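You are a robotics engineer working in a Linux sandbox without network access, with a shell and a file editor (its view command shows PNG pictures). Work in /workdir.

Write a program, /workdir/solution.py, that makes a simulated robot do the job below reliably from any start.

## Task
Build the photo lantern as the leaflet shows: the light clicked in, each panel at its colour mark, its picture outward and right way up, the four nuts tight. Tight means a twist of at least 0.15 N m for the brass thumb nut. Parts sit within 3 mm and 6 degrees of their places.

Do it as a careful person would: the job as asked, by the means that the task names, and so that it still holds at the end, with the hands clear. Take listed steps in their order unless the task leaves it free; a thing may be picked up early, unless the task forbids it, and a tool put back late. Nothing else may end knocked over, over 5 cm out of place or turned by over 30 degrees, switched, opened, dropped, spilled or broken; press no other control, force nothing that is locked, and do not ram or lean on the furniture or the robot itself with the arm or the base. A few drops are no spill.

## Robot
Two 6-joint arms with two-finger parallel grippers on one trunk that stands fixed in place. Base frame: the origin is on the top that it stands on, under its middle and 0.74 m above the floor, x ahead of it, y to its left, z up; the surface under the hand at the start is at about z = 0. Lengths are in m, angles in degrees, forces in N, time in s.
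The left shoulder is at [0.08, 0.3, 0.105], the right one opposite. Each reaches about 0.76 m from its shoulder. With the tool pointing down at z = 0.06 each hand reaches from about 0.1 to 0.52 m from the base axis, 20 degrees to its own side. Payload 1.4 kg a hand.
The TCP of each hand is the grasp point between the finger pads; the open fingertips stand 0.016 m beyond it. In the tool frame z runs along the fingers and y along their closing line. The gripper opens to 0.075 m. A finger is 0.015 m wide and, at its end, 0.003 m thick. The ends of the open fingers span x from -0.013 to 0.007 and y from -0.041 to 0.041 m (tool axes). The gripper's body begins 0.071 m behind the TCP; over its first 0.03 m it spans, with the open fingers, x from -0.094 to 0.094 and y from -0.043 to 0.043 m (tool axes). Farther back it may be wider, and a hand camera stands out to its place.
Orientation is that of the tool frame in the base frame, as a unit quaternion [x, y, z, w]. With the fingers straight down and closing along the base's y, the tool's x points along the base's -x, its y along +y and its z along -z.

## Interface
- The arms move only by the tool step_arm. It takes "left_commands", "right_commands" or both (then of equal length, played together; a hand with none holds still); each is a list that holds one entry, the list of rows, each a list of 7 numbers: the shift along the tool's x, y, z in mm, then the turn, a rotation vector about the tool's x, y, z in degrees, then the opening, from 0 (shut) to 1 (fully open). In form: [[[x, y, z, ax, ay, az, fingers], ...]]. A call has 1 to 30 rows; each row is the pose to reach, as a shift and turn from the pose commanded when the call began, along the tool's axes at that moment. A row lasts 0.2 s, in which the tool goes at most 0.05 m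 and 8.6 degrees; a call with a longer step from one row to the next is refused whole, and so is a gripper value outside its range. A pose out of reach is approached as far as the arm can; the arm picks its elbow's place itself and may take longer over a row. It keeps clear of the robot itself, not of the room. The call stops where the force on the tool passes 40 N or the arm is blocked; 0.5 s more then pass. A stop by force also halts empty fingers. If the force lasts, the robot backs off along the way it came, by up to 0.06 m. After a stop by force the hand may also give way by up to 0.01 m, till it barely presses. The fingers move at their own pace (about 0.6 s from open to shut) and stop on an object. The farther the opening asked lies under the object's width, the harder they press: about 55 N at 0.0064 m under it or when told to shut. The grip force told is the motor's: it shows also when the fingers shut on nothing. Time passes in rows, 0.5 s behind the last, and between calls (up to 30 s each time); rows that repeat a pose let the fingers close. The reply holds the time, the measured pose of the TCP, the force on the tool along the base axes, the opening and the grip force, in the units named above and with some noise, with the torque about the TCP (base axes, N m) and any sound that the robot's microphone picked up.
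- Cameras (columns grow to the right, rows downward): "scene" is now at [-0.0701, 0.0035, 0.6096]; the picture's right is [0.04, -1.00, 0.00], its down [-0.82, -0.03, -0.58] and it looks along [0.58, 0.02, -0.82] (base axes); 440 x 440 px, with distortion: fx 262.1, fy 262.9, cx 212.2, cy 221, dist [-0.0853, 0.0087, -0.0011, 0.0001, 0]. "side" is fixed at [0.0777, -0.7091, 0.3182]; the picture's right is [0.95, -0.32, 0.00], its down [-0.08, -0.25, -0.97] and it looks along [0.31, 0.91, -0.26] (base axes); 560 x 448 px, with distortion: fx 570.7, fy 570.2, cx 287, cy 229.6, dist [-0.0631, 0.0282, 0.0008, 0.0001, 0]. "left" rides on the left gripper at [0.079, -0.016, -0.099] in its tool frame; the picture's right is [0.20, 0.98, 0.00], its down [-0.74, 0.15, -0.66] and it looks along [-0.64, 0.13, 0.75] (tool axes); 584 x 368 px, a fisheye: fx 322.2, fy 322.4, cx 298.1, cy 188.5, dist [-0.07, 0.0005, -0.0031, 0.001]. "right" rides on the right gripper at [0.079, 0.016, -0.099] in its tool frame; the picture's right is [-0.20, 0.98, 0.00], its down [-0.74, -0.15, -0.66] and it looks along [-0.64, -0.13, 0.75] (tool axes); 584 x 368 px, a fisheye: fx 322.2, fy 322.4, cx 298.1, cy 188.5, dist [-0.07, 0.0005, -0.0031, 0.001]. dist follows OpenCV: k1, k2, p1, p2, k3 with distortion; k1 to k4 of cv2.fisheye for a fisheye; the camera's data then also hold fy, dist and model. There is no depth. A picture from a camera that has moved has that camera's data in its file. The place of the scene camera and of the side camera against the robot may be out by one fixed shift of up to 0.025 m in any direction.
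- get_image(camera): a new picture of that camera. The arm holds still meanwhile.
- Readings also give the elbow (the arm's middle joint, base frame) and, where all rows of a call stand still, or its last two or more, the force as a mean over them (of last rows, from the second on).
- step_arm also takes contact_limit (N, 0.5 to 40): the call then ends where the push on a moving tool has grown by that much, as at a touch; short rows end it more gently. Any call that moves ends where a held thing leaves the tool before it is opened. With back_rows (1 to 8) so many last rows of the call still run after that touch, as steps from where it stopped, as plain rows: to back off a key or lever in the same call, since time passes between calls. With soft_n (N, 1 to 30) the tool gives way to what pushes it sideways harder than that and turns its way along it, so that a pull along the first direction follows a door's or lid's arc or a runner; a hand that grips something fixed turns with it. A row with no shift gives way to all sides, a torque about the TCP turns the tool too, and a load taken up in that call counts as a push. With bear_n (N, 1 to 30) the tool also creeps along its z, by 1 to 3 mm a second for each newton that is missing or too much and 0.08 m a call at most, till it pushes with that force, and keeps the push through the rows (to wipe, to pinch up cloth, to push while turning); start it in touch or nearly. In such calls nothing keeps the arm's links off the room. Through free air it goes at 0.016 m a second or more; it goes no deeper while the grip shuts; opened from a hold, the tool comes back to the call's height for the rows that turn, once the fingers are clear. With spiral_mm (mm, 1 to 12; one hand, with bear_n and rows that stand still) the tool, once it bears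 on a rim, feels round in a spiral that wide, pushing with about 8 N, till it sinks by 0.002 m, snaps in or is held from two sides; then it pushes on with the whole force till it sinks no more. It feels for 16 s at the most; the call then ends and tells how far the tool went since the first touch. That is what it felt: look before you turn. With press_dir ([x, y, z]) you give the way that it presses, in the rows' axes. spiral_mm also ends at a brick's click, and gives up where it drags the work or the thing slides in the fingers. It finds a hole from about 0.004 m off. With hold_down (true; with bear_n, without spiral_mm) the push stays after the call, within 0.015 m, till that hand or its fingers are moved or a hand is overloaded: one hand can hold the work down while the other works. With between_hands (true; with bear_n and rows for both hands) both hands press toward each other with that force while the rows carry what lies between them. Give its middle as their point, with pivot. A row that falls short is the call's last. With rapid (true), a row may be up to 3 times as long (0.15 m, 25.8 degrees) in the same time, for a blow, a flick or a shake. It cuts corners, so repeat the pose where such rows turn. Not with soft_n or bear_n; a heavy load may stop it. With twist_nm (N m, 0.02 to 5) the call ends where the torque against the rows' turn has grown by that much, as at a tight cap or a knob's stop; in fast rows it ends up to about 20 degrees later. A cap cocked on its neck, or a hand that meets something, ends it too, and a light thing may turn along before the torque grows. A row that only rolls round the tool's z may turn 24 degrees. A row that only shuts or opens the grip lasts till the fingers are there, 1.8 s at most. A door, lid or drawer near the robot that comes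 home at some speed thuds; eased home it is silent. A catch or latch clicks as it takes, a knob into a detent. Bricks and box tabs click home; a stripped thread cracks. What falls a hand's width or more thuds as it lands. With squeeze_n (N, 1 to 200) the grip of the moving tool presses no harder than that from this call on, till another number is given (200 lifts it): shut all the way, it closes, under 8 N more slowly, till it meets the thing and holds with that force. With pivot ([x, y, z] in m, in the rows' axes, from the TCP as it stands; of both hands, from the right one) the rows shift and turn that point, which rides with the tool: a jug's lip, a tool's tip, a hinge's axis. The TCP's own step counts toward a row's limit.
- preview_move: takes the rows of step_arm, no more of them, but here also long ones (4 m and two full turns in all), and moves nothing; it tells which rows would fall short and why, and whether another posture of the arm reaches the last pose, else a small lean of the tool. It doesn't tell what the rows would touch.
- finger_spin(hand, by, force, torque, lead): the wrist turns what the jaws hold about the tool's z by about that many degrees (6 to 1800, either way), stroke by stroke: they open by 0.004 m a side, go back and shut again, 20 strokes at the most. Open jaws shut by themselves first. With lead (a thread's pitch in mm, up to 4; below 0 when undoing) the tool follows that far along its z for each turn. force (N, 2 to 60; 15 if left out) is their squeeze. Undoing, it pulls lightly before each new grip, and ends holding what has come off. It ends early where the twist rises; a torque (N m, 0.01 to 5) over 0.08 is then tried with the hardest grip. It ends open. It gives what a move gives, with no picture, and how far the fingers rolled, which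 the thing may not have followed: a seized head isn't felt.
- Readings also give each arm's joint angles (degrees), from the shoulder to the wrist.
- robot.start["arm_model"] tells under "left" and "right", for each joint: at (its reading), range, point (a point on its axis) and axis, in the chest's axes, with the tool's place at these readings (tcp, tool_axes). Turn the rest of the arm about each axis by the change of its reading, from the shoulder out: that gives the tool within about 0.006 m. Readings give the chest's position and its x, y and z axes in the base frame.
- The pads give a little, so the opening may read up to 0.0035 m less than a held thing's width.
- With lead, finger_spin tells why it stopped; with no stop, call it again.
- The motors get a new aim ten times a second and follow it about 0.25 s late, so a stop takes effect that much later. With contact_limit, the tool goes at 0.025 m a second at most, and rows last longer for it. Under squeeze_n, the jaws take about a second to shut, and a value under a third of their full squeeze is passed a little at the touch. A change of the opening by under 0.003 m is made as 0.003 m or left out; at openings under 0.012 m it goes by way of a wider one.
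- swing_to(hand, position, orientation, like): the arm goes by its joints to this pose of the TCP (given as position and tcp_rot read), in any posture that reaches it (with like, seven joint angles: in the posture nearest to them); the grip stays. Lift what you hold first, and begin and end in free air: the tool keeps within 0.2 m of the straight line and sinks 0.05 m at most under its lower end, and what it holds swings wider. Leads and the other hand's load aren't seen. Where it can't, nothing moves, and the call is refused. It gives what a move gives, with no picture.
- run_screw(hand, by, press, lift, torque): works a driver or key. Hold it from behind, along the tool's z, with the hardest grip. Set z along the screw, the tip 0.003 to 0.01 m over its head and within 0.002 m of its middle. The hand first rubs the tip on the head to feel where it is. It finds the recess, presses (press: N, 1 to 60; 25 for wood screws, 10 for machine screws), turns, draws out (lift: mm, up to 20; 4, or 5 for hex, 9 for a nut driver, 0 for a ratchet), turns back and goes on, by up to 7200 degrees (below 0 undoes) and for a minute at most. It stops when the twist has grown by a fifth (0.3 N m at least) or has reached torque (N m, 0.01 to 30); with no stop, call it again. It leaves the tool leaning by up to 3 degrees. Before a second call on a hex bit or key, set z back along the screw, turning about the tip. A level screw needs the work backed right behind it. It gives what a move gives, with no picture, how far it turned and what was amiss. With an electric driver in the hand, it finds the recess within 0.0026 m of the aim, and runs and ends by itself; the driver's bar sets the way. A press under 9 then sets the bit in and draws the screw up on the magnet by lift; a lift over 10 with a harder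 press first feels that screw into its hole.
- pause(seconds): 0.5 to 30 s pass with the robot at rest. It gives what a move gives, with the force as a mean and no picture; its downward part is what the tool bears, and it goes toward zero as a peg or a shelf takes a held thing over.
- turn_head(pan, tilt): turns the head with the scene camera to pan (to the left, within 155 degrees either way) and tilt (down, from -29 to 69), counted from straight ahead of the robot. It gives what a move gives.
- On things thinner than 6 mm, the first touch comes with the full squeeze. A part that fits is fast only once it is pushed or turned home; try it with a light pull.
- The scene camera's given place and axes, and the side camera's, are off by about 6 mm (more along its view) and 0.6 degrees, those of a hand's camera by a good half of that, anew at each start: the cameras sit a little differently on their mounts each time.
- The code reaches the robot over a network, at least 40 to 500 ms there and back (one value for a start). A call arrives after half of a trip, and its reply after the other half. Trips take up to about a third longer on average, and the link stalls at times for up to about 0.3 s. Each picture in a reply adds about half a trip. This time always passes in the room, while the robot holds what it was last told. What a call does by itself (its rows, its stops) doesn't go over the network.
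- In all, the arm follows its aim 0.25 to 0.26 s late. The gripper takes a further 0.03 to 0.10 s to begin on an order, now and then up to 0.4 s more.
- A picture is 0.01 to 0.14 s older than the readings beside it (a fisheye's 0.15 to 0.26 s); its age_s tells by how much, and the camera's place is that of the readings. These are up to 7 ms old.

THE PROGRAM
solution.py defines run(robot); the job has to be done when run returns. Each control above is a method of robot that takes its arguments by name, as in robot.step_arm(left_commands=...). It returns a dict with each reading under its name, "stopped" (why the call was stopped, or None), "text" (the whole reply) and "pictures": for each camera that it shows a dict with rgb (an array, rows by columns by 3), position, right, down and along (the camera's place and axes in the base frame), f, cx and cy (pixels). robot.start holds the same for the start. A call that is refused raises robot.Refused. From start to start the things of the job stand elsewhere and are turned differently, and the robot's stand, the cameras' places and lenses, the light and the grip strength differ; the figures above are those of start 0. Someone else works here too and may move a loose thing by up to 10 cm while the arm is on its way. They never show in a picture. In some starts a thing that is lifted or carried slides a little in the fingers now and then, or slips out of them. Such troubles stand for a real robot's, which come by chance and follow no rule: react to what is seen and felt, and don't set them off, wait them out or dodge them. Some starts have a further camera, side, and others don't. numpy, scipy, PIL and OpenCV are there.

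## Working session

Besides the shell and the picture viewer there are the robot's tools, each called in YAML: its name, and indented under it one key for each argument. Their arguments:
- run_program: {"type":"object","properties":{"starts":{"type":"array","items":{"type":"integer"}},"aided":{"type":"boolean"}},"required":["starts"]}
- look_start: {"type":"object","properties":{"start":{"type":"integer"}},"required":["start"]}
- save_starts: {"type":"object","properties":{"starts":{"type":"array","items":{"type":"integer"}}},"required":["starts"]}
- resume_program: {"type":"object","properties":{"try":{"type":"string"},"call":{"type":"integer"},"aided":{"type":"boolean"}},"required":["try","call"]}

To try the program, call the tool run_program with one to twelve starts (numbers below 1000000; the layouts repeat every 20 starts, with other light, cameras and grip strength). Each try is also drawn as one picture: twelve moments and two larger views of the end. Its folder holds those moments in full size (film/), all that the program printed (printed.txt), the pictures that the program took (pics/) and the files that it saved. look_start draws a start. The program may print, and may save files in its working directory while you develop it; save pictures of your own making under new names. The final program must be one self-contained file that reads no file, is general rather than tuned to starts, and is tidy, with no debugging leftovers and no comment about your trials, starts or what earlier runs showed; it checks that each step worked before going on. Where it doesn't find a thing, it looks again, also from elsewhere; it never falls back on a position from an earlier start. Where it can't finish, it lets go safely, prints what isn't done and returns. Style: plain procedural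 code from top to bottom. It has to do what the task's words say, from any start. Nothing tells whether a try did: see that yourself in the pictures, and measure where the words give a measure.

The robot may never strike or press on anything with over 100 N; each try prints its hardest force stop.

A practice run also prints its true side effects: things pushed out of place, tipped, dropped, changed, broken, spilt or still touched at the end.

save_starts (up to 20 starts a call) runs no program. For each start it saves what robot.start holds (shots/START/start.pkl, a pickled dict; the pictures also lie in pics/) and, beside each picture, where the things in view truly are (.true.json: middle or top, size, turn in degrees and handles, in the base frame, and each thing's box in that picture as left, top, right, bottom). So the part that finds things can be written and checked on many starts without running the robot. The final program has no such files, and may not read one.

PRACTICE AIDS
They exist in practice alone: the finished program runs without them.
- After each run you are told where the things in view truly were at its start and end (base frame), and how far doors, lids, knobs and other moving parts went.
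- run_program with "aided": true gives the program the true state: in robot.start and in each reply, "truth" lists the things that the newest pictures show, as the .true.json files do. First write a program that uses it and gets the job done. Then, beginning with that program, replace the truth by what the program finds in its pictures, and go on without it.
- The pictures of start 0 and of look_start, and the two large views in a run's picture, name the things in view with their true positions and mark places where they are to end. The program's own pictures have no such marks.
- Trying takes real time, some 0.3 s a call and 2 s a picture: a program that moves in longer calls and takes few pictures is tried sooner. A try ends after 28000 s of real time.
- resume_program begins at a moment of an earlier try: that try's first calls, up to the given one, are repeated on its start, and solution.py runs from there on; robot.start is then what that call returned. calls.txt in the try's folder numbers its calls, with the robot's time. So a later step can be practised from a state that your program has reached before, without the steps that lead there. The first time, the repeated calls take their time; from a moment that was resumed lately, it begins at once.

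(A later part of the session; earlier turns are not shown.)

```bash
cd /workdir && cat src/shapes.py src/est.py
```

```text
# ---------------------------------------------------------------- the kit and the gripper

# The kit's frame has its origin on the table under the middle of the base, and x toward the leaflet.
SIDES = {"green": 0, "blue": 90, "red": 180, "yellow": 270}
RODS = rect(0, 0, 45, 45)
PINS = rect(93, 185, 31, 35)
STANDS = rect(60.5, -206, 33, 54)
MAT_TOP, FLOOR, BASE_TOP, RING_TOP, ROD_TOP = 10.0, 22.0, 25.3, 29.25, 126.0
POSTS, PANELS, NUTS = (["%s %d" % (kind, k) for k in range(4)] for kind in ("post", "panel", "nut"))
POST_HEIGHT, PANEL_HEIGHT, NUT_HEIGHT, NUT_WIDTH, ROOF_PLATE = 91.0, 87.7, 17.0, 22.9, 5.0
# A finger from its tip back: z, x of its sloping edge, y of its pad and y of its back.
FINGER_PROFILE = np.array([(14.7, -5.5, -0.15, 2.8), (0.5, -18.7, 0, 5.3), (-12.5, -30.4, 0.75, 7.65),
                           (-29.5, -46.1, 1.85, 14.75), (-44.5, -60, 2.8, 21)])
FINGER_FRONT = 5.5


def board_shape():
    shape = new_shape()
    add_outline(shape, rect(22.2, 0, 132.7, 317.5), MAT_TOP, DARK, 15)
    add_outline(shape, rect(0, 0, 67.9, 67.9), 17.9, DARK, 7, FAR)
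    add_outline(shape, rect(0, 0, 67.9, 67.9), MAT_TOP, DARK, 7, NEAR)
    add_block(shape, rect(0, 0, 67.9, 67.9), MAT_TOP, 17.9)
    add_block(shape, rect(22, 0, 135, 320), 0, MAT_TOP - 0.3)
    for x, y in STANDS:
        add_block(shape, rect(x, y, 8, 30), MAT_TOP, 24)
    for x, y in PINS:
        add_block(shape, rect(x, y, 2, 2), MAT_TOP, 28)
    return shape


def room_shape(feet):
    """The table, the space that the leaflet takes behind the board, and the robot's own feet."""
    shape = new_shape()
    add_block(shape, rect(0, 0, 900, 900), -30, -0.5)
    add_solid(shape, [(x, y, z) for x, z in ((174, 0), (310, 300), (480, 0)) for y in (-300, 300)])
    for (x, y, _), height in zip(feet, (130, 130, 600)):
        add_block(shape, ring(x, y, 58, 8), 0, height)
    return shape


def base_shape():
    shape = new_shape()
    for colour, yaw in SIDES.items():
        add_outline(shape, rect(55.4, 0, 5.45, 23.9) @ turn(yaw)[:2, :2].T, 26.3, TINTS[colour])
    add_outline(shape, rect(0, 0, 59.55, 59.55), BASE_TOP, WARM, 7, FAR)
    add_block(shape, rect(0, 0, 59.55, 59.55), MAT_TOP, BASE_TOP - 0.5)
    add_circle(shape, 0, 0, RING_TOP, 26.15, COOL, 24, FAR)
    add_circle(shape, 0, 0, BASE_TOP, 26.15, COOL, 24, NEAR)
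    add_circle(shape, 0, 0, RING_TOP, 22.2, WARM, 24, NEAR)
    add_circle(shape, 0, 0, BASE_TOP, 22.2, WARM, 24, FAR)
    for x, y in RODS:
        add_barrel(shape, x, y, BASE_TOP, 112, 2, thin=True)
        add_barrel(shape, x, y, 112, ROD_TOP - 1, 2, thin=True)
    return shape


def light_shape():
    """Like every part, it has its origin in the middle of its foot."""
    shape = new_shape()
    add_circle(shape, 0, 0, 15.2, 21.95, ANY, 28)
    add_circle(shape, 0, 0, 0, 21.95, ANY, 28)
    add_barrel(shape, 0, 0, 0, 15.2, 21.95)
    add_circle(shape, 0, 0, 20.1, 17.5, ANY, 16, NEAR)
    add_block(shape, ring(0, 0, 17), 15.2, 19.3)
    shape["domes"].append((19.5, 17.2, 3.0))
    return shape


def post_shape():
    """Its corners are bevelled, and each face has a dark slot."""
    shape = new_shape()
    top = np.array([0, 0, POST_HEIGHT])
    quarter = np.array([(10, 2.3, 0), (10, 9.3, 0), (9.3, 10, 0), (2.3, 10, 0), (2.3, 6.1, 0), (-2.3, 6.1, 0)])
    corners = []
    for R in map(turn, (0, 90, 180, 270)):
        points = quarter @ R.T
        corners += [points[1, :2], points[2, :2]]
        for k in (0, 2, 4):
            inward = unit(np.cross((0, 0, 1), points[k + 1] - points[k]))
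            add_line(shape, points[k] + top, points[k + 1] + top, inward, ANY, 3, margin=0.4)
            if k < 4:
                add_line(shape, points[k], points[k + 1], (0, 0, 1), ANY, 3)
        for k, face in ((1, (1, 0, 0)), (1, (0.7, 0.7, 0)), (2, (0.7, 0.7, 0)), (2, (0, 1, 0))):
            add_line(shape, points[k], points[k] + top, -R @ face, ANY, 7, FAR)
        for y in (2.3, -2.3):
            add_line(shape, R @ (10, y, 0), R @ (10, y, 0) + top, R @ (0, -np.sign(y), 0), DARK, 9)
    add_circle(shape, 0, 0, POST_HEIGHT, 2.8, DARK, 8)
    add_block(shape, corners, 0, POST_HEIGHT)
    return shape


def panel_shape():
    """Its picture faces along x."""
    shape = new_shape()
    add_box(shape, rect(0, 0, 1.45, 38.4), 0, PANEL_HEIGHT, ANY, 5)
    return shape


def roof_shape():
    shape = new_shape()
    add_box(shape, rect(0, 0, 59.7, 59.7), 0, ROOF_PLATE, ANY, 8)
    for x, y in RODS:
        add_circle(shape, x, y, ROOF_PLATE, 3.3, ANY, 10)
    add_outline(shape, rect(0, 0, 29, 29), ROOF_PLATE, ANY, 10)
    add_solid(shape, [(*c, ROOF_PLATE) for c in rect(0, 0, 28.5, 28.5)] + [(*c, 15) for c in rect(0, 0, 5, 5)])
    for z, r, side in ((36.1, 6.9, BOTH), (33.2, 9.95, BOTH), (23.3, 9.95, NEAR)):
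        add_circle(shape, 0, 0, z, r, ANY, 12, side)
    add_barrel(shape, 0, 0, 23.3, 33.2, 9.95)
    add_block(shape, ring(0, 0, 6.5, 8), 15, 36)
    return shape


def nut_shape():
    shape = new_shape()
    for z, r in ((NUT_HEIGHT, 11.45), (7.1, 11.45), (0, 6.0)):
        add_circle(shape, 0, 0, z, r, ANY, 24 if r > 10 else 14)
    for z in (0, NUT_HEIGHT):
        add_circle(shape, 0, 0, z, 2.7, DARK, 8)
    add_barrel(shape, 0, 0, 7.1, NUT_HEIGHT, 11.45)
    add_barrel(shape, 0, 0, 0, 7.1, 6.0)
    return shape


def open_fingers_shape(gap):
    """The silhouettes of both fingers, as a hand's own camera sees them when they are open."""
    shape = new_shape()
    for side in (1, -1):
        inner = [(x, side * (gap / 2 + pad), z) for z, x, pad, _ in FINGER_PROFILE[:4]]
        outer = [(FINGER_FRONT, side * (gap / 2 + back), z) for z, _, _, back in FINGER_PROFILE]
        for chain_of_points, way in ((inner, side), (outer, -side)):
            for a, b in zip(chain_of_points, chain_of_points[1:]):
                add_line(shape, a, b, (0, way, 0), ANY, 3.5)
        tip = (FINGER_FRONT, inner[0][1], inner[0][2])
        add_line(shape, tip, inner[0], (0, 0, -1), ANY, 3)
        add_line(shape, tip, outer[0], (0, 0, -1))
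    return shape


def finger_shape(side):
    """In the tool's axes, with its pad at y = 0."""
    shape = new_shape()
    rows = [*FINGER_PROFILE, (-50, -94, 3, 24), (-62, -94, 3, 25)]
    for part in (rows[:3], rows[2:5], rows[4:]):
        add_solid(shape, [(x, side * y, z) for z, far, pad, back in part
                          for x in (FINGER_FRONT, far) for y in (pad, back)])
    return shape


def wrist_shape():
    shape = new_shape()
    add_block(shape, rect(-44, 0, 50, 43), -87, -61)
    add_block(shape, ring(-44, 0, 32, 8), -200, -87)
    return shape


def camera_shape(y):
    shape = new_shape()
    add_solid(shape, [(x, y * k + dy, z) for x, k in ((-15, 0), (75, 1)) for dy in (-8, 8) for z in (-121, -108)])
    add_solid(shape, [(x, y + dy, z) for x, z in ((63, -113), (85, -93), (106, -113), (85, -134)) for dy in (-18, 18)])
    return shape


def joint_shape():
    """A ball that holds a joint's motor or a length of the forearm."""
    shape = new_shape()
    add_solid(shape, [(*c, z) for z, r in ((-48, 20), (-20, 50), (20, 50), (48, 20)) for c in ring(0, 0, r, 8)])
    shape["points"] = shape["points"][::6]
    return shape


# ---------------------------------------------------------------- what is known of arms and things

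# One Gaussian holds the kit's place, each arm's errors and every part's pose, six numbers to a block.
belief = {"x": np.zeros(0), "P": np.zeros((0, 0)), "blocks": {}}
things = {}
FINGERS, WRIST, JOINT = {1: finger_shape(1), -1: finger_shape(-1)}, wrist_shape(), joint_shape()
CAMERAS = {"left": camera_shape(-17), "right": camera_shape(17)}
DRIFT = np.array([0.4, 0.4, 0.4, 0.12, 0.12, 0.12])


def reset_block(name, sigma):
    """Gives a block (a new one if need be) the value zero and this spread or covariance."""
    if name not in belief["blocks"]:
        n = len(belief["x"])
        belief["blocks"][name] = slice(n, n + 6)
        belief["x"] = np.pad(belief["x"], (0, 6))
        belief["P"] = np.pad(belief["P"], (0, 6))
    block = belief["blocks"][name]
    belief["x"][block] = 0
    belief["P"][block, :] = 0
    belief["P"][:, block] = 0
    loosen(name, sigma)


def loosen(name, sigma):
    block = belief["blocks"][name]
    belief["P"][block, block] += np.diag(np.square(sigma)) if np.ndim(sigma) == 1 else sigma


def value(name, x=None):
    return (belief["x"] if x is None else x)[belief["blocks"][name]]


def spread(name):
    return np.sqrt(np.diag(belief["P"])[belief["blocks"][name]])


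def set_up_belief(kit):
    link["kit"] = kit
    reset_block("kit", (15, 15, 0.5, 0.1, 0.1, 2))
    for hand in HANDS:
        reset_block(hand + " mount", (4, 3, 5, 0.3, 0.3, 0.3))
        reset_block(hand + " joints", (0.7, 0.7, 0.7, 3.5, 3, 3))
        reset_block(hand + " foot", (3, 3, 3, 0.4, 0.8, 0.4))
        reset_block(hand + " drift", DRIFT)


def from_robot(x=None):
    """The robot's frame, seen from the kit's."""
    return inv(link["kit"] @ nudge(value("kit", x)))


def tool_at(hand, q, x=None):
    """Where the tool truly is, in the kit's frame, when the joints read q."""
    arm = arms[hand]
    T, points, axes = chain(hand, q)
    centres = np.array([(points[1] + points[2]) / 2, (points[2] + points[3]) / 2, points[4], carry(T, (0, 0, -100))])
    weights = np.array([1.2, 1.0, 0.6, 0.8]) * 9.81e-3
    load = np.zeros(6)
    for j in range(1, 6):
        lever = weights[min(j - 1, 3):] @ (centres[min(j - 1, 3):] - points[j])
        load[j] = axes[j, 1] * lever[0] - axes[j, 0] * lever[1]
    offsets = value(hand + " joints", x)
    true = chain(hand, q + offsets + arm["slack"] - arm["q"] + FLEX * load)[0]
    true[:3, 3] += arm["home"][:3, 3] - chain(hand, arm["at"] + offsets)[0][:3, 3]
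    return nudge(value(hand + " foot", x)) @ from_robot(x) @ true @ nudge(value(hand + " drift", x))


def tool(hand, x=None):
    return tool_at(hand, arms[hand]["q"], x)


def mount_of(hand, x=None):
    mount, error = arms[hand]["mount"], value(hand + " mount", x)
    return pose(mount[:3, 3] + error[:3], rot(error[3:]) @ mount[:3, :3])


def put(name, T, sigma, hand=None, shape=None, middle=None):
    """Sets a thing's pose: in the kit's frame, or in the frame of the tool that holds it."""
    thing = things.setdefault(name, {"middle": np.zeros(3)})
    thing.update(pose=T, hand=hand)
    if shape is not None:
        thing["shape"] = shape
    if middle is not None:
        thing["middle"] = np.array(middle, float)
    reset_block(name, sigma)


def in_holder(name, x=None):
    thing = things[name]
    return thing["pose"] @ pose(thing["middle"]) @ nudge(value(name, x)) @ pose(-thing["middle"])


def place_of(name, x=None):
    hand = things[name]["hand"]
    return tool(hand, x) @ in_holder(name, x) if hand else in_holder(name, x)


def in_camera(hand, name, x=None):
    if things[name]["hand"] == hand:
        return inv(mount_of(hand, x)) @ in_holder(name, x)
    return inv(tool(hand, x) @ mount_of(hand, x)) @ place_of(name, x)


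def arm_parts(hand, q, gap):
    """The shapes and poses of an arm's fingers, wrist, camera, last joints and forearm."""
    T = tool_at(hand, q)
    joints = carry(from_robot(), chain(hand, q)[1])
    balls = [joints[4], joints[3], (2 * joints[3] + joints[2]) / 3, (joints[3] + 2 * joints[2]) / 3]
    parts = [(CAMERAS[hand], T), (WRIST, T)] + [(FINGERS[s], T @ pose((0, s * gap / 2, 0))) for s in (1, -1)]
    return parts + [(JOINT, pose(ball)) for ball in balls]


def blockers_for(hand, q=None):
    """Everything that can stand in the way of a hand's camera, by name, posed in that camera."""
    q = arms[hand]["q"] if q is None else q
    T = tool_at(hand, q)
    parts = arm_parts(hand, q, arms[hand]["gap"])[1:4]
    parts += arm_parts(other(hand), arms[other(hand)]["q"], arms[other(hand)]["gap"])
    parts = dict(enumerate(parts))
    for name, thing in things.items():
        parts[name] = (thing["shape"], T @ in_holder(name) if thing["hand"] == hand else place_of(name))
    back = inv(T @ mount_of(hand))
    return {name: (shape, back @ T) for name, (shape, T) in parts.items()}


def all_but(parts, *names):
    return [part for name, part in parts.items() if name not in names]


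def look(hand):
    """A picture of a hand's camera at rest; the unmodelled part of the arm's error fades with the way gone."""
    arm = arms[hand]
    for _ in range(3):
        before = chain(hand, arm["q"])[0]
        pic = dict(link["robot"].get_image(camera=hand)["pictures"][hand], hand=hand)
        now = stated_pose(pic) @ inv(arm["mount"])
        note_joints(hand, solve(hand, lambda q: chain(hand, q)[0], now, arm["q"])[0])
        if np.linalg.norm((now - before)[:3, 3]) < 0.8:
            break
        log("   retake", np.linalg.norm((now - before)[:3, 3]))  #DBG
    gone = difference(now, arm["seen_from"])
    arm["seen_from"] = now
    keep = np.exp(-0.15 - np.linalg.norm(gone[:3]) / 150 - np.linalg.norm(gone[3:]) / 50)
    block = belief["blocks"][hand + " drift"]
    belief["x"][block] *= keep
    belief["P"][block, :] *= keep
    belief["P"][:, block] *= keep
    loosen(hand + " drift", DRIFT * np.sqrt(1 - keep ** 2))
    log_pic(pic)  #DBG
    return pic


def linearise(measure, names):
    """The slope of measure(x) over the named blocks."""
    x = belief["x"]
    first = measure(x)
    H = np.zeros((len(first), len(x)))
    for name in names:
        for k in range(len(x))[belief["blocks"][name]]:
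            moved = x.copy()
            moved[k] += 0.01
            H[:, k] = (measure(moved) - first) / 0.01
    return H


def condition(H, S, change, after):
    """Takes in that a measure with slope H and covariance S is now known to differ by change, within after."""
    gain = belief["P"] @ H.T @ np.linalg.inv(S)
    belief["x"] = belief["x"] + gain @ change
    P = belief["P"] - gain @ (S - after) @ gain.T
    belief["P"] = (P + P.T) / 2


def blocks_between(hand, name):
    names = [hand + " mount", name]
    holder = things[name]["hand"]
    if holder != hand:
        names += ["kit"] + [h + part for h in (hand, holder) if h for part in (" joints", " foot", " drift")]
    return names


def match(shots, name):
    """Fits a thing to pictures, each given with what blocks its view.

    Returns the share of its edges found (0 if too few), and what that would teach."""
    shape, middle = things[name]["shape"], pose(things[name]["middle"])
    hands = [pic["hand"] for pic, _ in shots]
    expected = [in_camera(hand, name) @ middle for hand in hands]
    H = np.vstack([linearise(lambda x: six(inv(T) @ in_camera(hand, name, x) @ middle), blocks_between(hand, name))
                   for hand, T in zip(hands, expected)])
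    S = H @ belief["P"] @ H.T + np.diag([0.1, 0.1, 0.1, 0.08, 0.08, 0.08] * len(shots)) ** 2
    for k, T in enumerate(expected):
        depth = inv(T)[:3, 3] * (0.25 + np.linalg.norm(T[:3, 3]) / 1000) / (2 * shape["radius"])
        S[6 * k:6 * k + 3, 6 * k:6 * k + 3] += np.outer(depth, depth)
    L = np.linalg.cholesky(S)
    views = [(pic, shape, lambda z, T=T, rows=rows: T @ nudge(rows @ z) @ inv(middle), blockers)
             for (pic, blockers), T, rows in zip(shots, expected, np.split(L, len(shots)))]
    z, cov, share, count = fit(views, np.ones(len(L)), wide=True)
    good = share >= 0.5 and count >= 12 and z @ z < 45
    log_sight(name, views, z, L, share, count, good)  #DBG
    return share * good, (H, S, L @ z, L @ cov @ L.T)


def sight(pics, name, doubt=None):
    """Takes in where pictures show a thing; it may also have moved by doubt, if that fits clearly better.

    Returns the share of its edges found, 0 if it isn't there, and None if it is out of view."""
    shots = [(pic, all_but(blockers_for(pic["hand"]), name)) for pic in pics]
    shots = [(pic, blockers) for pic, blockers in shots
             if len(visible_pieces(pic, things[name]["shape"], in_camera(pic["hand"], name), blockers)) >= 16]
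    if not shots:
        return None
    share, lesson = match(shots, name)
    if doubt is not None and share < 0.93:
        before = belief["P"].copy()
        loosen(name, doubt)
        moved, other_lesson = match(shots, name)
        if moved > share + (0.06 if len(shots) > 1 else 0.12):
            log("   MOVED", name, other_lesson[2][:6])  #DBG
            condition(*other_lesson)
            loosen(name, np.asarray(doubt) * 0.3 ** np.ndim(doubt))
            share, lesson = match(shots, name)
        else:
            belief["P"] = before
    if share:
        condition(*lesson)
    return share


def observe(hands, *names, doubt=None):
    """Takes pictures, finds the cameras' places from the board and the base, and then sights the named things.

    The first of them may have moved by doubt; tells how well that one was seen."""
    pics = [look(hand) for hand in hands]
    for name in ("board", "base"):
        for pic in pics:
            sight([pic], name)
    for name in names[1:]:
        sight(pics, name)
    return sight(pics, names[0], doubt) if names else None
```

```bash
cd /workdir && cat src/plan.py src/hold.py
```

```text
# ---------------------------------------------------------------- reach, clearance and routes

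def facing(yaw, lean=0.0, spin=0.0):
    """Fingers leaning from straight down toward the bearing yaw, then turned by spin about themselves."""
    return turn(yaw) @ rot((0, -lean, 0)) @ turn(spin) @ rot((0, 180, 0))


def lifted(T, height):
    return pose((0, 0, height)) @ T


def foot_of(hand):
    return carry(from_robot(), arms[hand]["points"][0])


def bearing(hand, point):
    """Bearing of a point of the kit's frame from an arm's foot."""
    way = np.array(point[:2]) - foot_of(hand)[:2]
    return np.degrees(np.arctan2(way[1], way[0]))


def reach(hand, T, near=None):
    """Joint readings that put the tool at T, and their margin to the joints' ends."""
    plain = inv(from_robot()) @ T
    if near is None:
        way = carry(plain, (-44, 0, -170)) - arms[hand]["points"][0]
        ahead = np.degrees(np.arctan2(way[1], way[0]))
        spin = wrap(np.degrees(np.arctan2(-plain[0, 1], plain[1, 1])) - ahead)
        guess = (-SIDE_OF[hand] * ahead, 15, 85, 60, 90, SIDE_OF[hand] * spin)
        near, margin = solve(hand, lambda q: chain(hand, q)[0], plain, guess)
        if margin < -12:
            return near, margin
    return solve(hand, lambda q: tool_at(hand, q), T, near)


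def need(hand, T, near=None):
    q, margin = reach(hand, T, arms[hand]["goal"] if near is None else near)
    if margin < 0:
        raise Failed("a pose is out of the %s arm's reach" % hand)
    return q


def obstacles(hand, later=()):
    """All that an arm can run into: by name the things that it doesn't hold, by number the other arm's parts.

    The other arm counts where it is and in its later postures."""
    parts = {name: (thing["shape"], place_of(name)) for name, thing in things.items() if thing["hand"] != hand}
    arm = arms[other(hand)]
    parts.update(enumerate(part for q in (arm["q"], *later) for part in arm_parts(other(hand), q, arm["jaws"])))
    return parts


def distance(points, shape):
    return min((points @ planes[:, :3].T + planes[:, 3]).max(1).min() for planes in shape["solids"])


def clearance(hand, q, gap, around, close=(), load=True):
    """How far the arm and its load stay from the obstacles, up to 30 mm; those it works on count as 7 mm farther."""
    moving = arm_parts(hand, q, gap)
    moving += [(thing["shape"], moving[0][1] @ in_holder(name))
               for name, thing in things.items() if load and thing["hand"] == hand]
    centres = np.array([carry(T, shape["centre"]) for shape, T in moving])
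    radii = np.array([shape["radius"] for shape, _ in moving])
    least = 30.0
    for name, (shape, T) in around.items():
        back = inv(T)
        extra = 7 if name in close else 0 if isinstance(name, str) else -30 if shape is JOINT else -12
        local = carry(back, centres)
        bounds = np.min([(local @ planes[:, :3].T + planes[:, 3]).max(1) for planes in shape["solids"]], 0) - radii
        for k in np.nonzero(bounds + extra < least)[0]:
            part, between = moving[k][0], back @ moving[k][1]
            least = min(least, extra + distance(carry(between, part["points"]), shape),
                        extra + distance(carry(inv(between), shape["points"]), part))
    return least


def joint_path(hand, q0, q1):
    ends = difference(chain(hand, q1)[0], chain(hand, q0)[0])
    n = int(max(np.linalg.norm(ends[:3]) / 26, np.linalg.norm(ends[3:]) / 6.5, np.abs(q1 - q0).max() / 6)) + 1
    return list(np.linspace(q0, q1, n + 1)[1:])


def straight_path(hand, T, step=12.0, start=None):
    q = arms[hand]["goal"] if start is None else start
    T0 = tool_at(hand, q)
    way = difference(T, T0)
    n = int(max(np.linalg.norm(way[:3]) / step, np.linalg.norm(way[3:]) / 6)) + 1
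    path = []
    for k in range(1, n + 1):
        q = need(hand, pose(T0[:3, 3] + way[:3] * k / n, rot(way[3:] * k / n) @ T0[:3, :3]), q)
        path.append(q)
    return path


def glide(hand, T, step=12.0, jaws=None):
    """To T in a straight line, by so many mm a row."""
    follow(hand, straight_path(hand, T, step), jaws)


def rest_joints(hand):
    foot = foot_of(hand)
    return reach(hand, pose((foot[0] + 235, foot[1], 250), facing(0, 28)))[0]


def raised(hand, q):
    """Postures above q and back toward the arm's foot, leaning as far forward as the wrist needs for their height."""
    T = tool_at(hand, q)
    ahead = turn(bearing(hand, T[:3, 3]))
    found = []
    for back, height in ((0, 30), (0, 75), (0, 130), (50, 40), (90, 110)):
        for lean in (0, 10, 22, 36):
            R = ahead @ rot((0, -lean, 0)) @ ahead.T @ T[:3, :3]
            above, margin = reach(hand, pose(T[:3, 3] + ahead @ (-back, 0, height), R), q)
            if margin > 1:
                found.append(above)
                break
    return found


def route(hand, goal, gap):
    """The shortest way to the joint angles goal, by a few postures between, that keeps clear of everything."""
    around = obstacles(hand)
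    starts, ends = [arms[hand]["goal"], *raised(hand, arms[hand]["goal"])], [goal, *raised(hand, goal)]
    nodes = starts + ends + [rest_joints(hand)]
    last, rest = len(starts), len(nodes) - 1
    limits = [(tool_at(hand, q)[:3, 3], clearance(hand, q, gap, around) - 1.5) for q in (starts[0], goal)]
    if limits[1][1] < -3:
        raise Failed("the %s arm has no room at its goal" % hand)
    slack = {}

    def slack_of(a, b):
        if (a, b) not in slack:
            slack[a, b] = 0.0
            n = 2 * len(joint_path(hand, nodes[a], nodes[b]))
            for q in np.linspace(nodes[a], nodes[b], n + 1)[1:]:
                point = tool_at(hand, q)[:3, 3]
                wanted = min(18, *(room + 0.12 * np.linalg.norm(point - end) for end, room in limits))
                slack[a, b] = min(slack[a, b], clearance(hand, q, gap, around) - wanted)
                if slack[a, b] < -8:
                    break
        return slack[a, b]

    ways = [list(dict.fromkeys([0, a, *middle, b, last])) for a in range(last) for b in range(last, rest)
            for middle in ((), (rest,))]
    ways.sort(key=lambda way: sum(np.linalg.norm(nodes[a] - nodes[b]) + 4 for a, b in zip(way, way[1:])))
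    for least in (0, -3, -6):
        for way in ways:
            if all(slack_of(a, b) >= least for a, b in zip(way, way[1:])):
                log("   route", hand, way, least)  #DBG
                return [q for a, b in zip(way, way[1:]) for q in joint_path(hand, nodes[a], nodes[b]) + [nodes[b]]]
    raise Failed("the %s arm found no free way" % hand)


def travel(hand, goal, jaws=None):
    """Through free air to a pose or to joint angles."""
    if np.ndim(goal) == 2:
        goal = need(hand, goal, reach(hand, goal)[0])
    gap = max(arms[hand]["gap"], arms[hand]["jaws"] if jaws is None else jaws)
    follow(hand, route(hand, goal, gap), jaws)
    learn_sag(hand)


def rest(hand, aside=0.0):
    """Parks an arm high up, swung outward by at least so many degrees."""
    q = rest_joints(hand)
    q[0] = min(q[0] - aside, arms[hand]["goal"][0]) if np.abs(arms[hand]["goal"] - q)[1:].max() < 3 else q[0] - aside
    if np.abs(arms[hand]["goal"] - q).max() > 3:
        travel(hand, q)


def view_pose(hand, target, R, distance, below=14.0):
    """Tool pose with the axes R whose camera sees target at this distance, so many degrees clear of its axis."""
    way = rot((below, 0, 0)) @ (0, 0, 1)
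    return pose(np.array(target, float) - R @ carry(mount_of(hand), way * distance), R)


def in_view(hand, q, name):
    """The points of a thing's edges, in the kit's frame, that a hand's camera would see from the joint angles q."""
    parts = blockers_for(hand, q)
    shape, T = parts[name]
    seen = visible_pieces(link["robot"].start["pictures"][hand], shape, T, all_but(parts, name))
    return carry(tool_at(hand, q) @ mount_of(hand) @ T, seen[:, :3])


def go_and_watch(hand, target, names, later=(), distances=(170, 205, 240, 280, 330)):
    """Takes an empty hand to where its camera sees most of the named things near the point target."""
    around = obstacles(hand, later)
    views = []
    for yaw in bearing(hand, target) + np.array([0, 30, -30, 60, -60]):
        for lean in (14, 28, 42, 55, 66):
            for distance in distances:
                q, margin = reach(hand, view_pose(hand, target, facing(yaw, lean), distance, 12))
                if margin < 2 or clearance(hand, q, OPEN, around) < 16:
                    continue
                score = (150 / distance) ** 2
                for name in names:
                    off = np.linalg.norm(in_view(hand, q, name) - target, axis=1)
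                    score *= (0.5 + (1 / (1 + (off / 40) ** 2)).sum()) ** (1.5 / len(names))
                views.append((-score, yaw, lean, distance, q))
                break
    for view in sorted(views, key=lambda view: view[0])[:5]:
        log("   watch", hand, names, np.array(view[:4]))  #DBG
        try:
            travel(hand, view[-1], OPEN)
            return True
        except Failed:
            continue
    return False


# ---------------------------------------------------------------- picking up and fitting in

PAD = np.array([-2.0, 0.0, 7.5])
# Heights over an opening: to carry a part there, and to line it up.
CARRY, HOVER = 22.0, 3.5
# How far a part may have slid in the fingers, along the tool's axes, and the base in its frame.
SLIDE = np.array([7.0, 0.3, 7.0, 0.5, 7.0, 0.5])
BASE_PLAY = np.array([0.5, 0.5, 0.03, 0.03, 0.03, 0.4])


def grip(point, yaw, lean):
    """The tool's pose, in a part's frame, with its pads at point."""
    return pose(point, facing(yaw, lean)) @ pose(-PAD)


def choose_grip(name, options, gap, rise, fall, close, wanted=9.0):
    """The first of the options (hand, grip, goal) with reach, room and a view at both ends, or else the best."""
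    start = place_of(name)
    around = {key: part for key, part in obstacles("left").items() if isinstance(key, str)}
    best = (0.25, None)
    for hand, G, goal in options:
        stops = [start @ G, lifted(start @ G, rise), goal @ G, lifted(goal @ G, fall),
                 lifted(goal @ G, fall / 2), lifted(start @ G, rise / 2)]
        score, joints = 1.0, []
        for T in stops:
            q, margin = reach(hand, T)
            joints.append(q)
            score = min(score, margin / 5)
            if score <= best[0]:
                break
        for q in joints:
            if score > best[0]:
                score = min(score, clearance(hand, q, gap, around, (name, *close)) / wanted)
        if score > best[0]:
            score = min(score, 0.3 + len(in_view(hand, joints[1], name)) / 50)
        if score > best[0]:
            best = (score, (hand, G, goal))
            if score >= 1:
                break
    if best[1] is None:
        raise Failed("no way was found to hold the %s" % name)
    log("grip", name, best[0], best[1][0], "fingers", (start @ best[1][1])[:3, 2], best[1][1][:3, 3])  #DBG
    return best[1]


def in_tool_axes(name, sigma):
    """The covariance of a held thing's pose whose spread is given along the tool's axes."""
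    R = np.kron(np.eye(2), things[name]["pose"][:3, :3])
    return R.T @ np.diag(np.square(sigma)) @ R


def take_hold(hand, name, point, flat):
    """Notes a thing as held at its point: the pads centre it and square it to themselves."""
    X = inv(tool(hand)) @ place_of(name)
    across = X[1, :3]
    if flat:
        k = np.abs(across).argmax()
        squared = np.eye(3)[k] * np.sign(across[k])
    else:
        squared = unit(across * (1, 1, 0))
    R = X[:3, :3] @ rot(np.degrees(np.cross(squared, across)))
    log("   held at", carry(X, point), "gap", arms[hand]["gap"], np.degrees(np.cross(squared, across)))  #DBG
    put(name, pose(carry(X, point) * (1, 0, 1), R) @ pose(-np.array(point)), np.zeros(6), hand, middle=point)
    loosen(name, in_tool_axes(name, (1.5, 0.25, 1.5, 0.4, 1.5, 0.4 if flat else 1.5)))
    things[name]["width"] = arms[hand]["gap"]


def pick(hand, name, G, width, rise, doubt, flat, spare=14.0):
    """Grips a thing, looking at it from above and again between the fingers."""
    rest(other(hand))
    above = need(hand, lifted(place_of(name) @ G, rise), reach(hand, place_of(name) @ G)[0])
    around = obstacles(hand)
    wide = [gap for gap in (OPEN, (OPEN + width + spare) / 2) if clearance(hand, above, gap, around, [name]) > 10]
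    travel(hand, above, (wide + [width + spare])[0])
    loosen(name, doubt)
    if not observe([hand], name, doubt=np.array(doubt) * 3):
        raise Failed("the %s wasn't where it had been" % name)
    for tolerance in (1.8, 2.4, 3.0):
        glide(hand, lifted(place_of(name) @ G, rise), jaws=width + spare)
        glide(hand, lifted(place_of(name) @ G, rise * 0.45), 7)
        learn_sag(hand, 1.0)
        glide(hand, place_of(name) @ G, 5)
        learn_sag(hand, 0.5)
        loosen(name, np.array(doubt) / 3)
        if sight([look(hand)], name, np.array(doubt) * 2) == 0:
            break
        log("   arrived", difference(place_of(name) @ G, tool(hand)))  #DBG
        if np.linalg.norm(difference(place_of(name) @ G, tool(hand))[:3]) < tolerance:
            set_jaws(hand, 0)
            if max(width - 4.5, 0.4) < arms[hand]["gap"] < width + 1.5:
                return take_hold(hand, name, carry(G, PAD), flat)
            log("   bad gap", arms[hand]["gap"])  #DBG
            set_jaws(hand, width + spare)
            break
    glide(hand, lifted(tool_at(hand, arms[hand]["goal"]), rise))
    raise Failed("the %s wasn't gripped" % name)


def holding(name, T):
    """The tool's pose that puts the held thing at T."""
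    return T @ inv(in_holder(name))


def check_hold(name):
    gap, width = arms[things[name]["hand"]]["gap"], things[name]["width"]
    if gap < max(width - 3, width / 2):
        raise Failed("the %s left the fingers" % name)


def measure_held(name, others=()):
    """Looks with both cameras at how the held thing lies in the fingers, and at the things it is to meet."""
    hand = things[name]["hand"]
    check_hold(name)
    loosen(name, in_tool_axes(name, SLIDE / 7))
    if not observe((hand, other(hand)), name, *others, doubt=in_tool_axes(name, SLIDE)):
        raise Failed("the %s isn't seen in the fingers" % name)


def bring(name, rise, goal, height, others):
    """Lifts what was just gripped, takes it to a height over its goal, and has the other hand watch it there."""
    hand = things[name]["hand"]
    glide(hand, lifted(tool(hand), rise), 8)
    check_hold(name)
    travel(hand, holding(name, lifted(goal, height + CARRY)))
    later = [need(hand, holding(name, lifted(goal, z))) for z in (height / 2, 0)]
    go_and_watch(other(hand), goal[:3, 3] + (0, 0, height + 10), [name, *others], later)
    measure_held(name, [thing for thing in others if thing != "base"])


def ramp_to(hand, q, gain):
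    """Comes down to q the same way each time, so that friction leaves the same lag, and learns that lag."""
    arm = arms[hand]
    rise = jacobian(hand, q)[2]
    ways = np.where(np.abs(rise) > 0.4, np.sign(rise), 1)
    aim = q + arm["sag"] - ways * FRICTION
    aims = [aim + ways * (0.8, 1, 1, 0.9, 0.9, 0.9) * k for k in (1, 1, 1, 0.75, 0.5, 0.25, 0, 0, 0)]
    arm["goal"] = q
    play(hand, in_rows(hand, arm["aim"], np.clip(aims, arm["limits"][:, 0] + 0.2, arm["limits"][:, 1] - 0.2)))
    arm["sag"] += gain * np.clip(q - arm["q"], -0.8, 0.8)


def off_goal(name, T, point=(0, 0, 0)):
    return carry(place_of(name), point) - carry(T, point)


def sink(name, goal, points, tolerance, depth, others=()):
    """Brings points of the held thing just over their places at goal(), and lowers it by the shoulder alone.

    The other joints stay stuck where they are, so the thing comes down where it was measured.
    Returns how far it went in."""
    hand = things[name]["hand"]
    arm = arms[hand]
    points = np.array(points, float)
    shoulder = np.eye(6)[1]
    for n in range(18):
        q = need(hand, holding(name, goal()))
        shoulder_up = shoulder / jacobian(hand, q, carry(in_holder(name), points[0]))[2, 1]
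        ramp_to(hand, q + shoulder_up * (HOVER + 2 * (n < 2)), max(0.8 / (1 + 0.4 * n), 0.25))
        if n == 1:
            measure_held(name, others)
        down = tool_at(hand, arm["q"] + shoulder * (q - arm["q"])) @ in_holder(name)
        miss = (carry(down, points) - carry(goal(), points)) @ goal()[:3, :2]
        log("   home", n, miss.ravel(), "z", off_goal(name, goal(), points[0])[2].round(1))  #DBG
        if n > 1 and (np.abs(miss) < np.array(tolerance) * (1 + n / 16)).all():
            break
    way = shoulder_up * (off_goal(name, goal(), points[0])[2] + depth)
    arm["goal"] = arm["q"] - way
    play(hand, [arm["aim"] - way * k for k in (0.2, 0.4, 0.6, 0.8, 1, 1)])
    off = off_goal(name, goal(), points[0])
    log("   sank", off, arm["force"])  #DBG
    return -off[2] if np.hypot(off[0], off[1]) < 3 else 0.0


def wiggle(name, T, size, spin, pivot=(0, 0, 0)):
    """Circles the held thing's aim round T, so that it can fall into a hole that it stands on."""
    hand = things[name]["hand"]
    path = [arms[hand]["goal"]]
    for k in range(25):
        r, a = min(1, (k + 1) / 8, (24 - k) / 5), k * np.pi / 4
        shake = pose(r * np.array(size) * (np.cos(a), np.sin(a), 0), turn(r * spin * np.sin(0.7 * a)))
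        path.append(need(hand, holding(name, T @ pose(pivot) @ shake @ pose(-np.array(pivot))), path[-1]))
    follow(hand, path[1:])
    loosen("base", BASE_PLAY)


def lower(name, T, slack=1.2, step=7.0):
    """Lowers a held thing, which is guided, to T; wiggles it where it hangs. True if it gets there."""
    hand = things[name]["hand"]
    stuck = 0
    while stuck < 4:
        level = max(off_goal(name, T)[2] - (14 if stuck else 32), 0)
        glide(hand, holding(name, lifted(T, level - 2.5)), step)
        if off_goal(name, T)[2] - level > slack:
            stuck += 1
            wiggle(name, lifted(T, max(off_goal(name, T)[2] - 5, -3)), 1.5 + stuck, 1.0 + stuck)
        log("   lower", level, difference(place_of(name), T), arms[hand]["force"], stuck)  #DBG
        if off_goal(name, T)[2] < slack:
            return True
    return False


def press(hand, tip, force, rows=6):
    """Leans the joints' aims off their places so that a point of the tool pushes straight down with force."""
    arm = arms[hand]
    torques = np.degrees(jacobian(hand, arm["q"], tip)[2]) * -force / 1000
    aim = np.clip(arm["q"] + arm["sag"] + torques / STIFFNESS, arm["limits"][:, 0] + 0.2, arm["limits"][:, 1] - 0.2)
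    arm["goal"] = arm["q"].copy()
    play(hand, in_rows(hand, arm["aim"], np.linspace(arm["aim"], aim, rows + 1)[1:]))


def ease(hand):
    """Takes the aims back to where the joints are, so that the hand pushes on nothing."""
    arm = arms[hand]
    arm["goal"] = arm["q"].copy()
    play(hand, in_rows(hand, arm["aim"], np.linspace(arm["aim"], arm["q"] + arm["sag"], 4)[1:]))


def let_go(name, sigma, rise, spare=10.0):
    """Opens the fingers a little and draws them off upward."""
    hand = things[name]["hand"]
    ease(hand)
    put(name, place_of(name), sigma)
    loosen("base", BASE_PLAY)
    set_jaws(hand, things[name]["width"] + spare)
    glide(hand, lifted(tool(hand), rise), 9)
```

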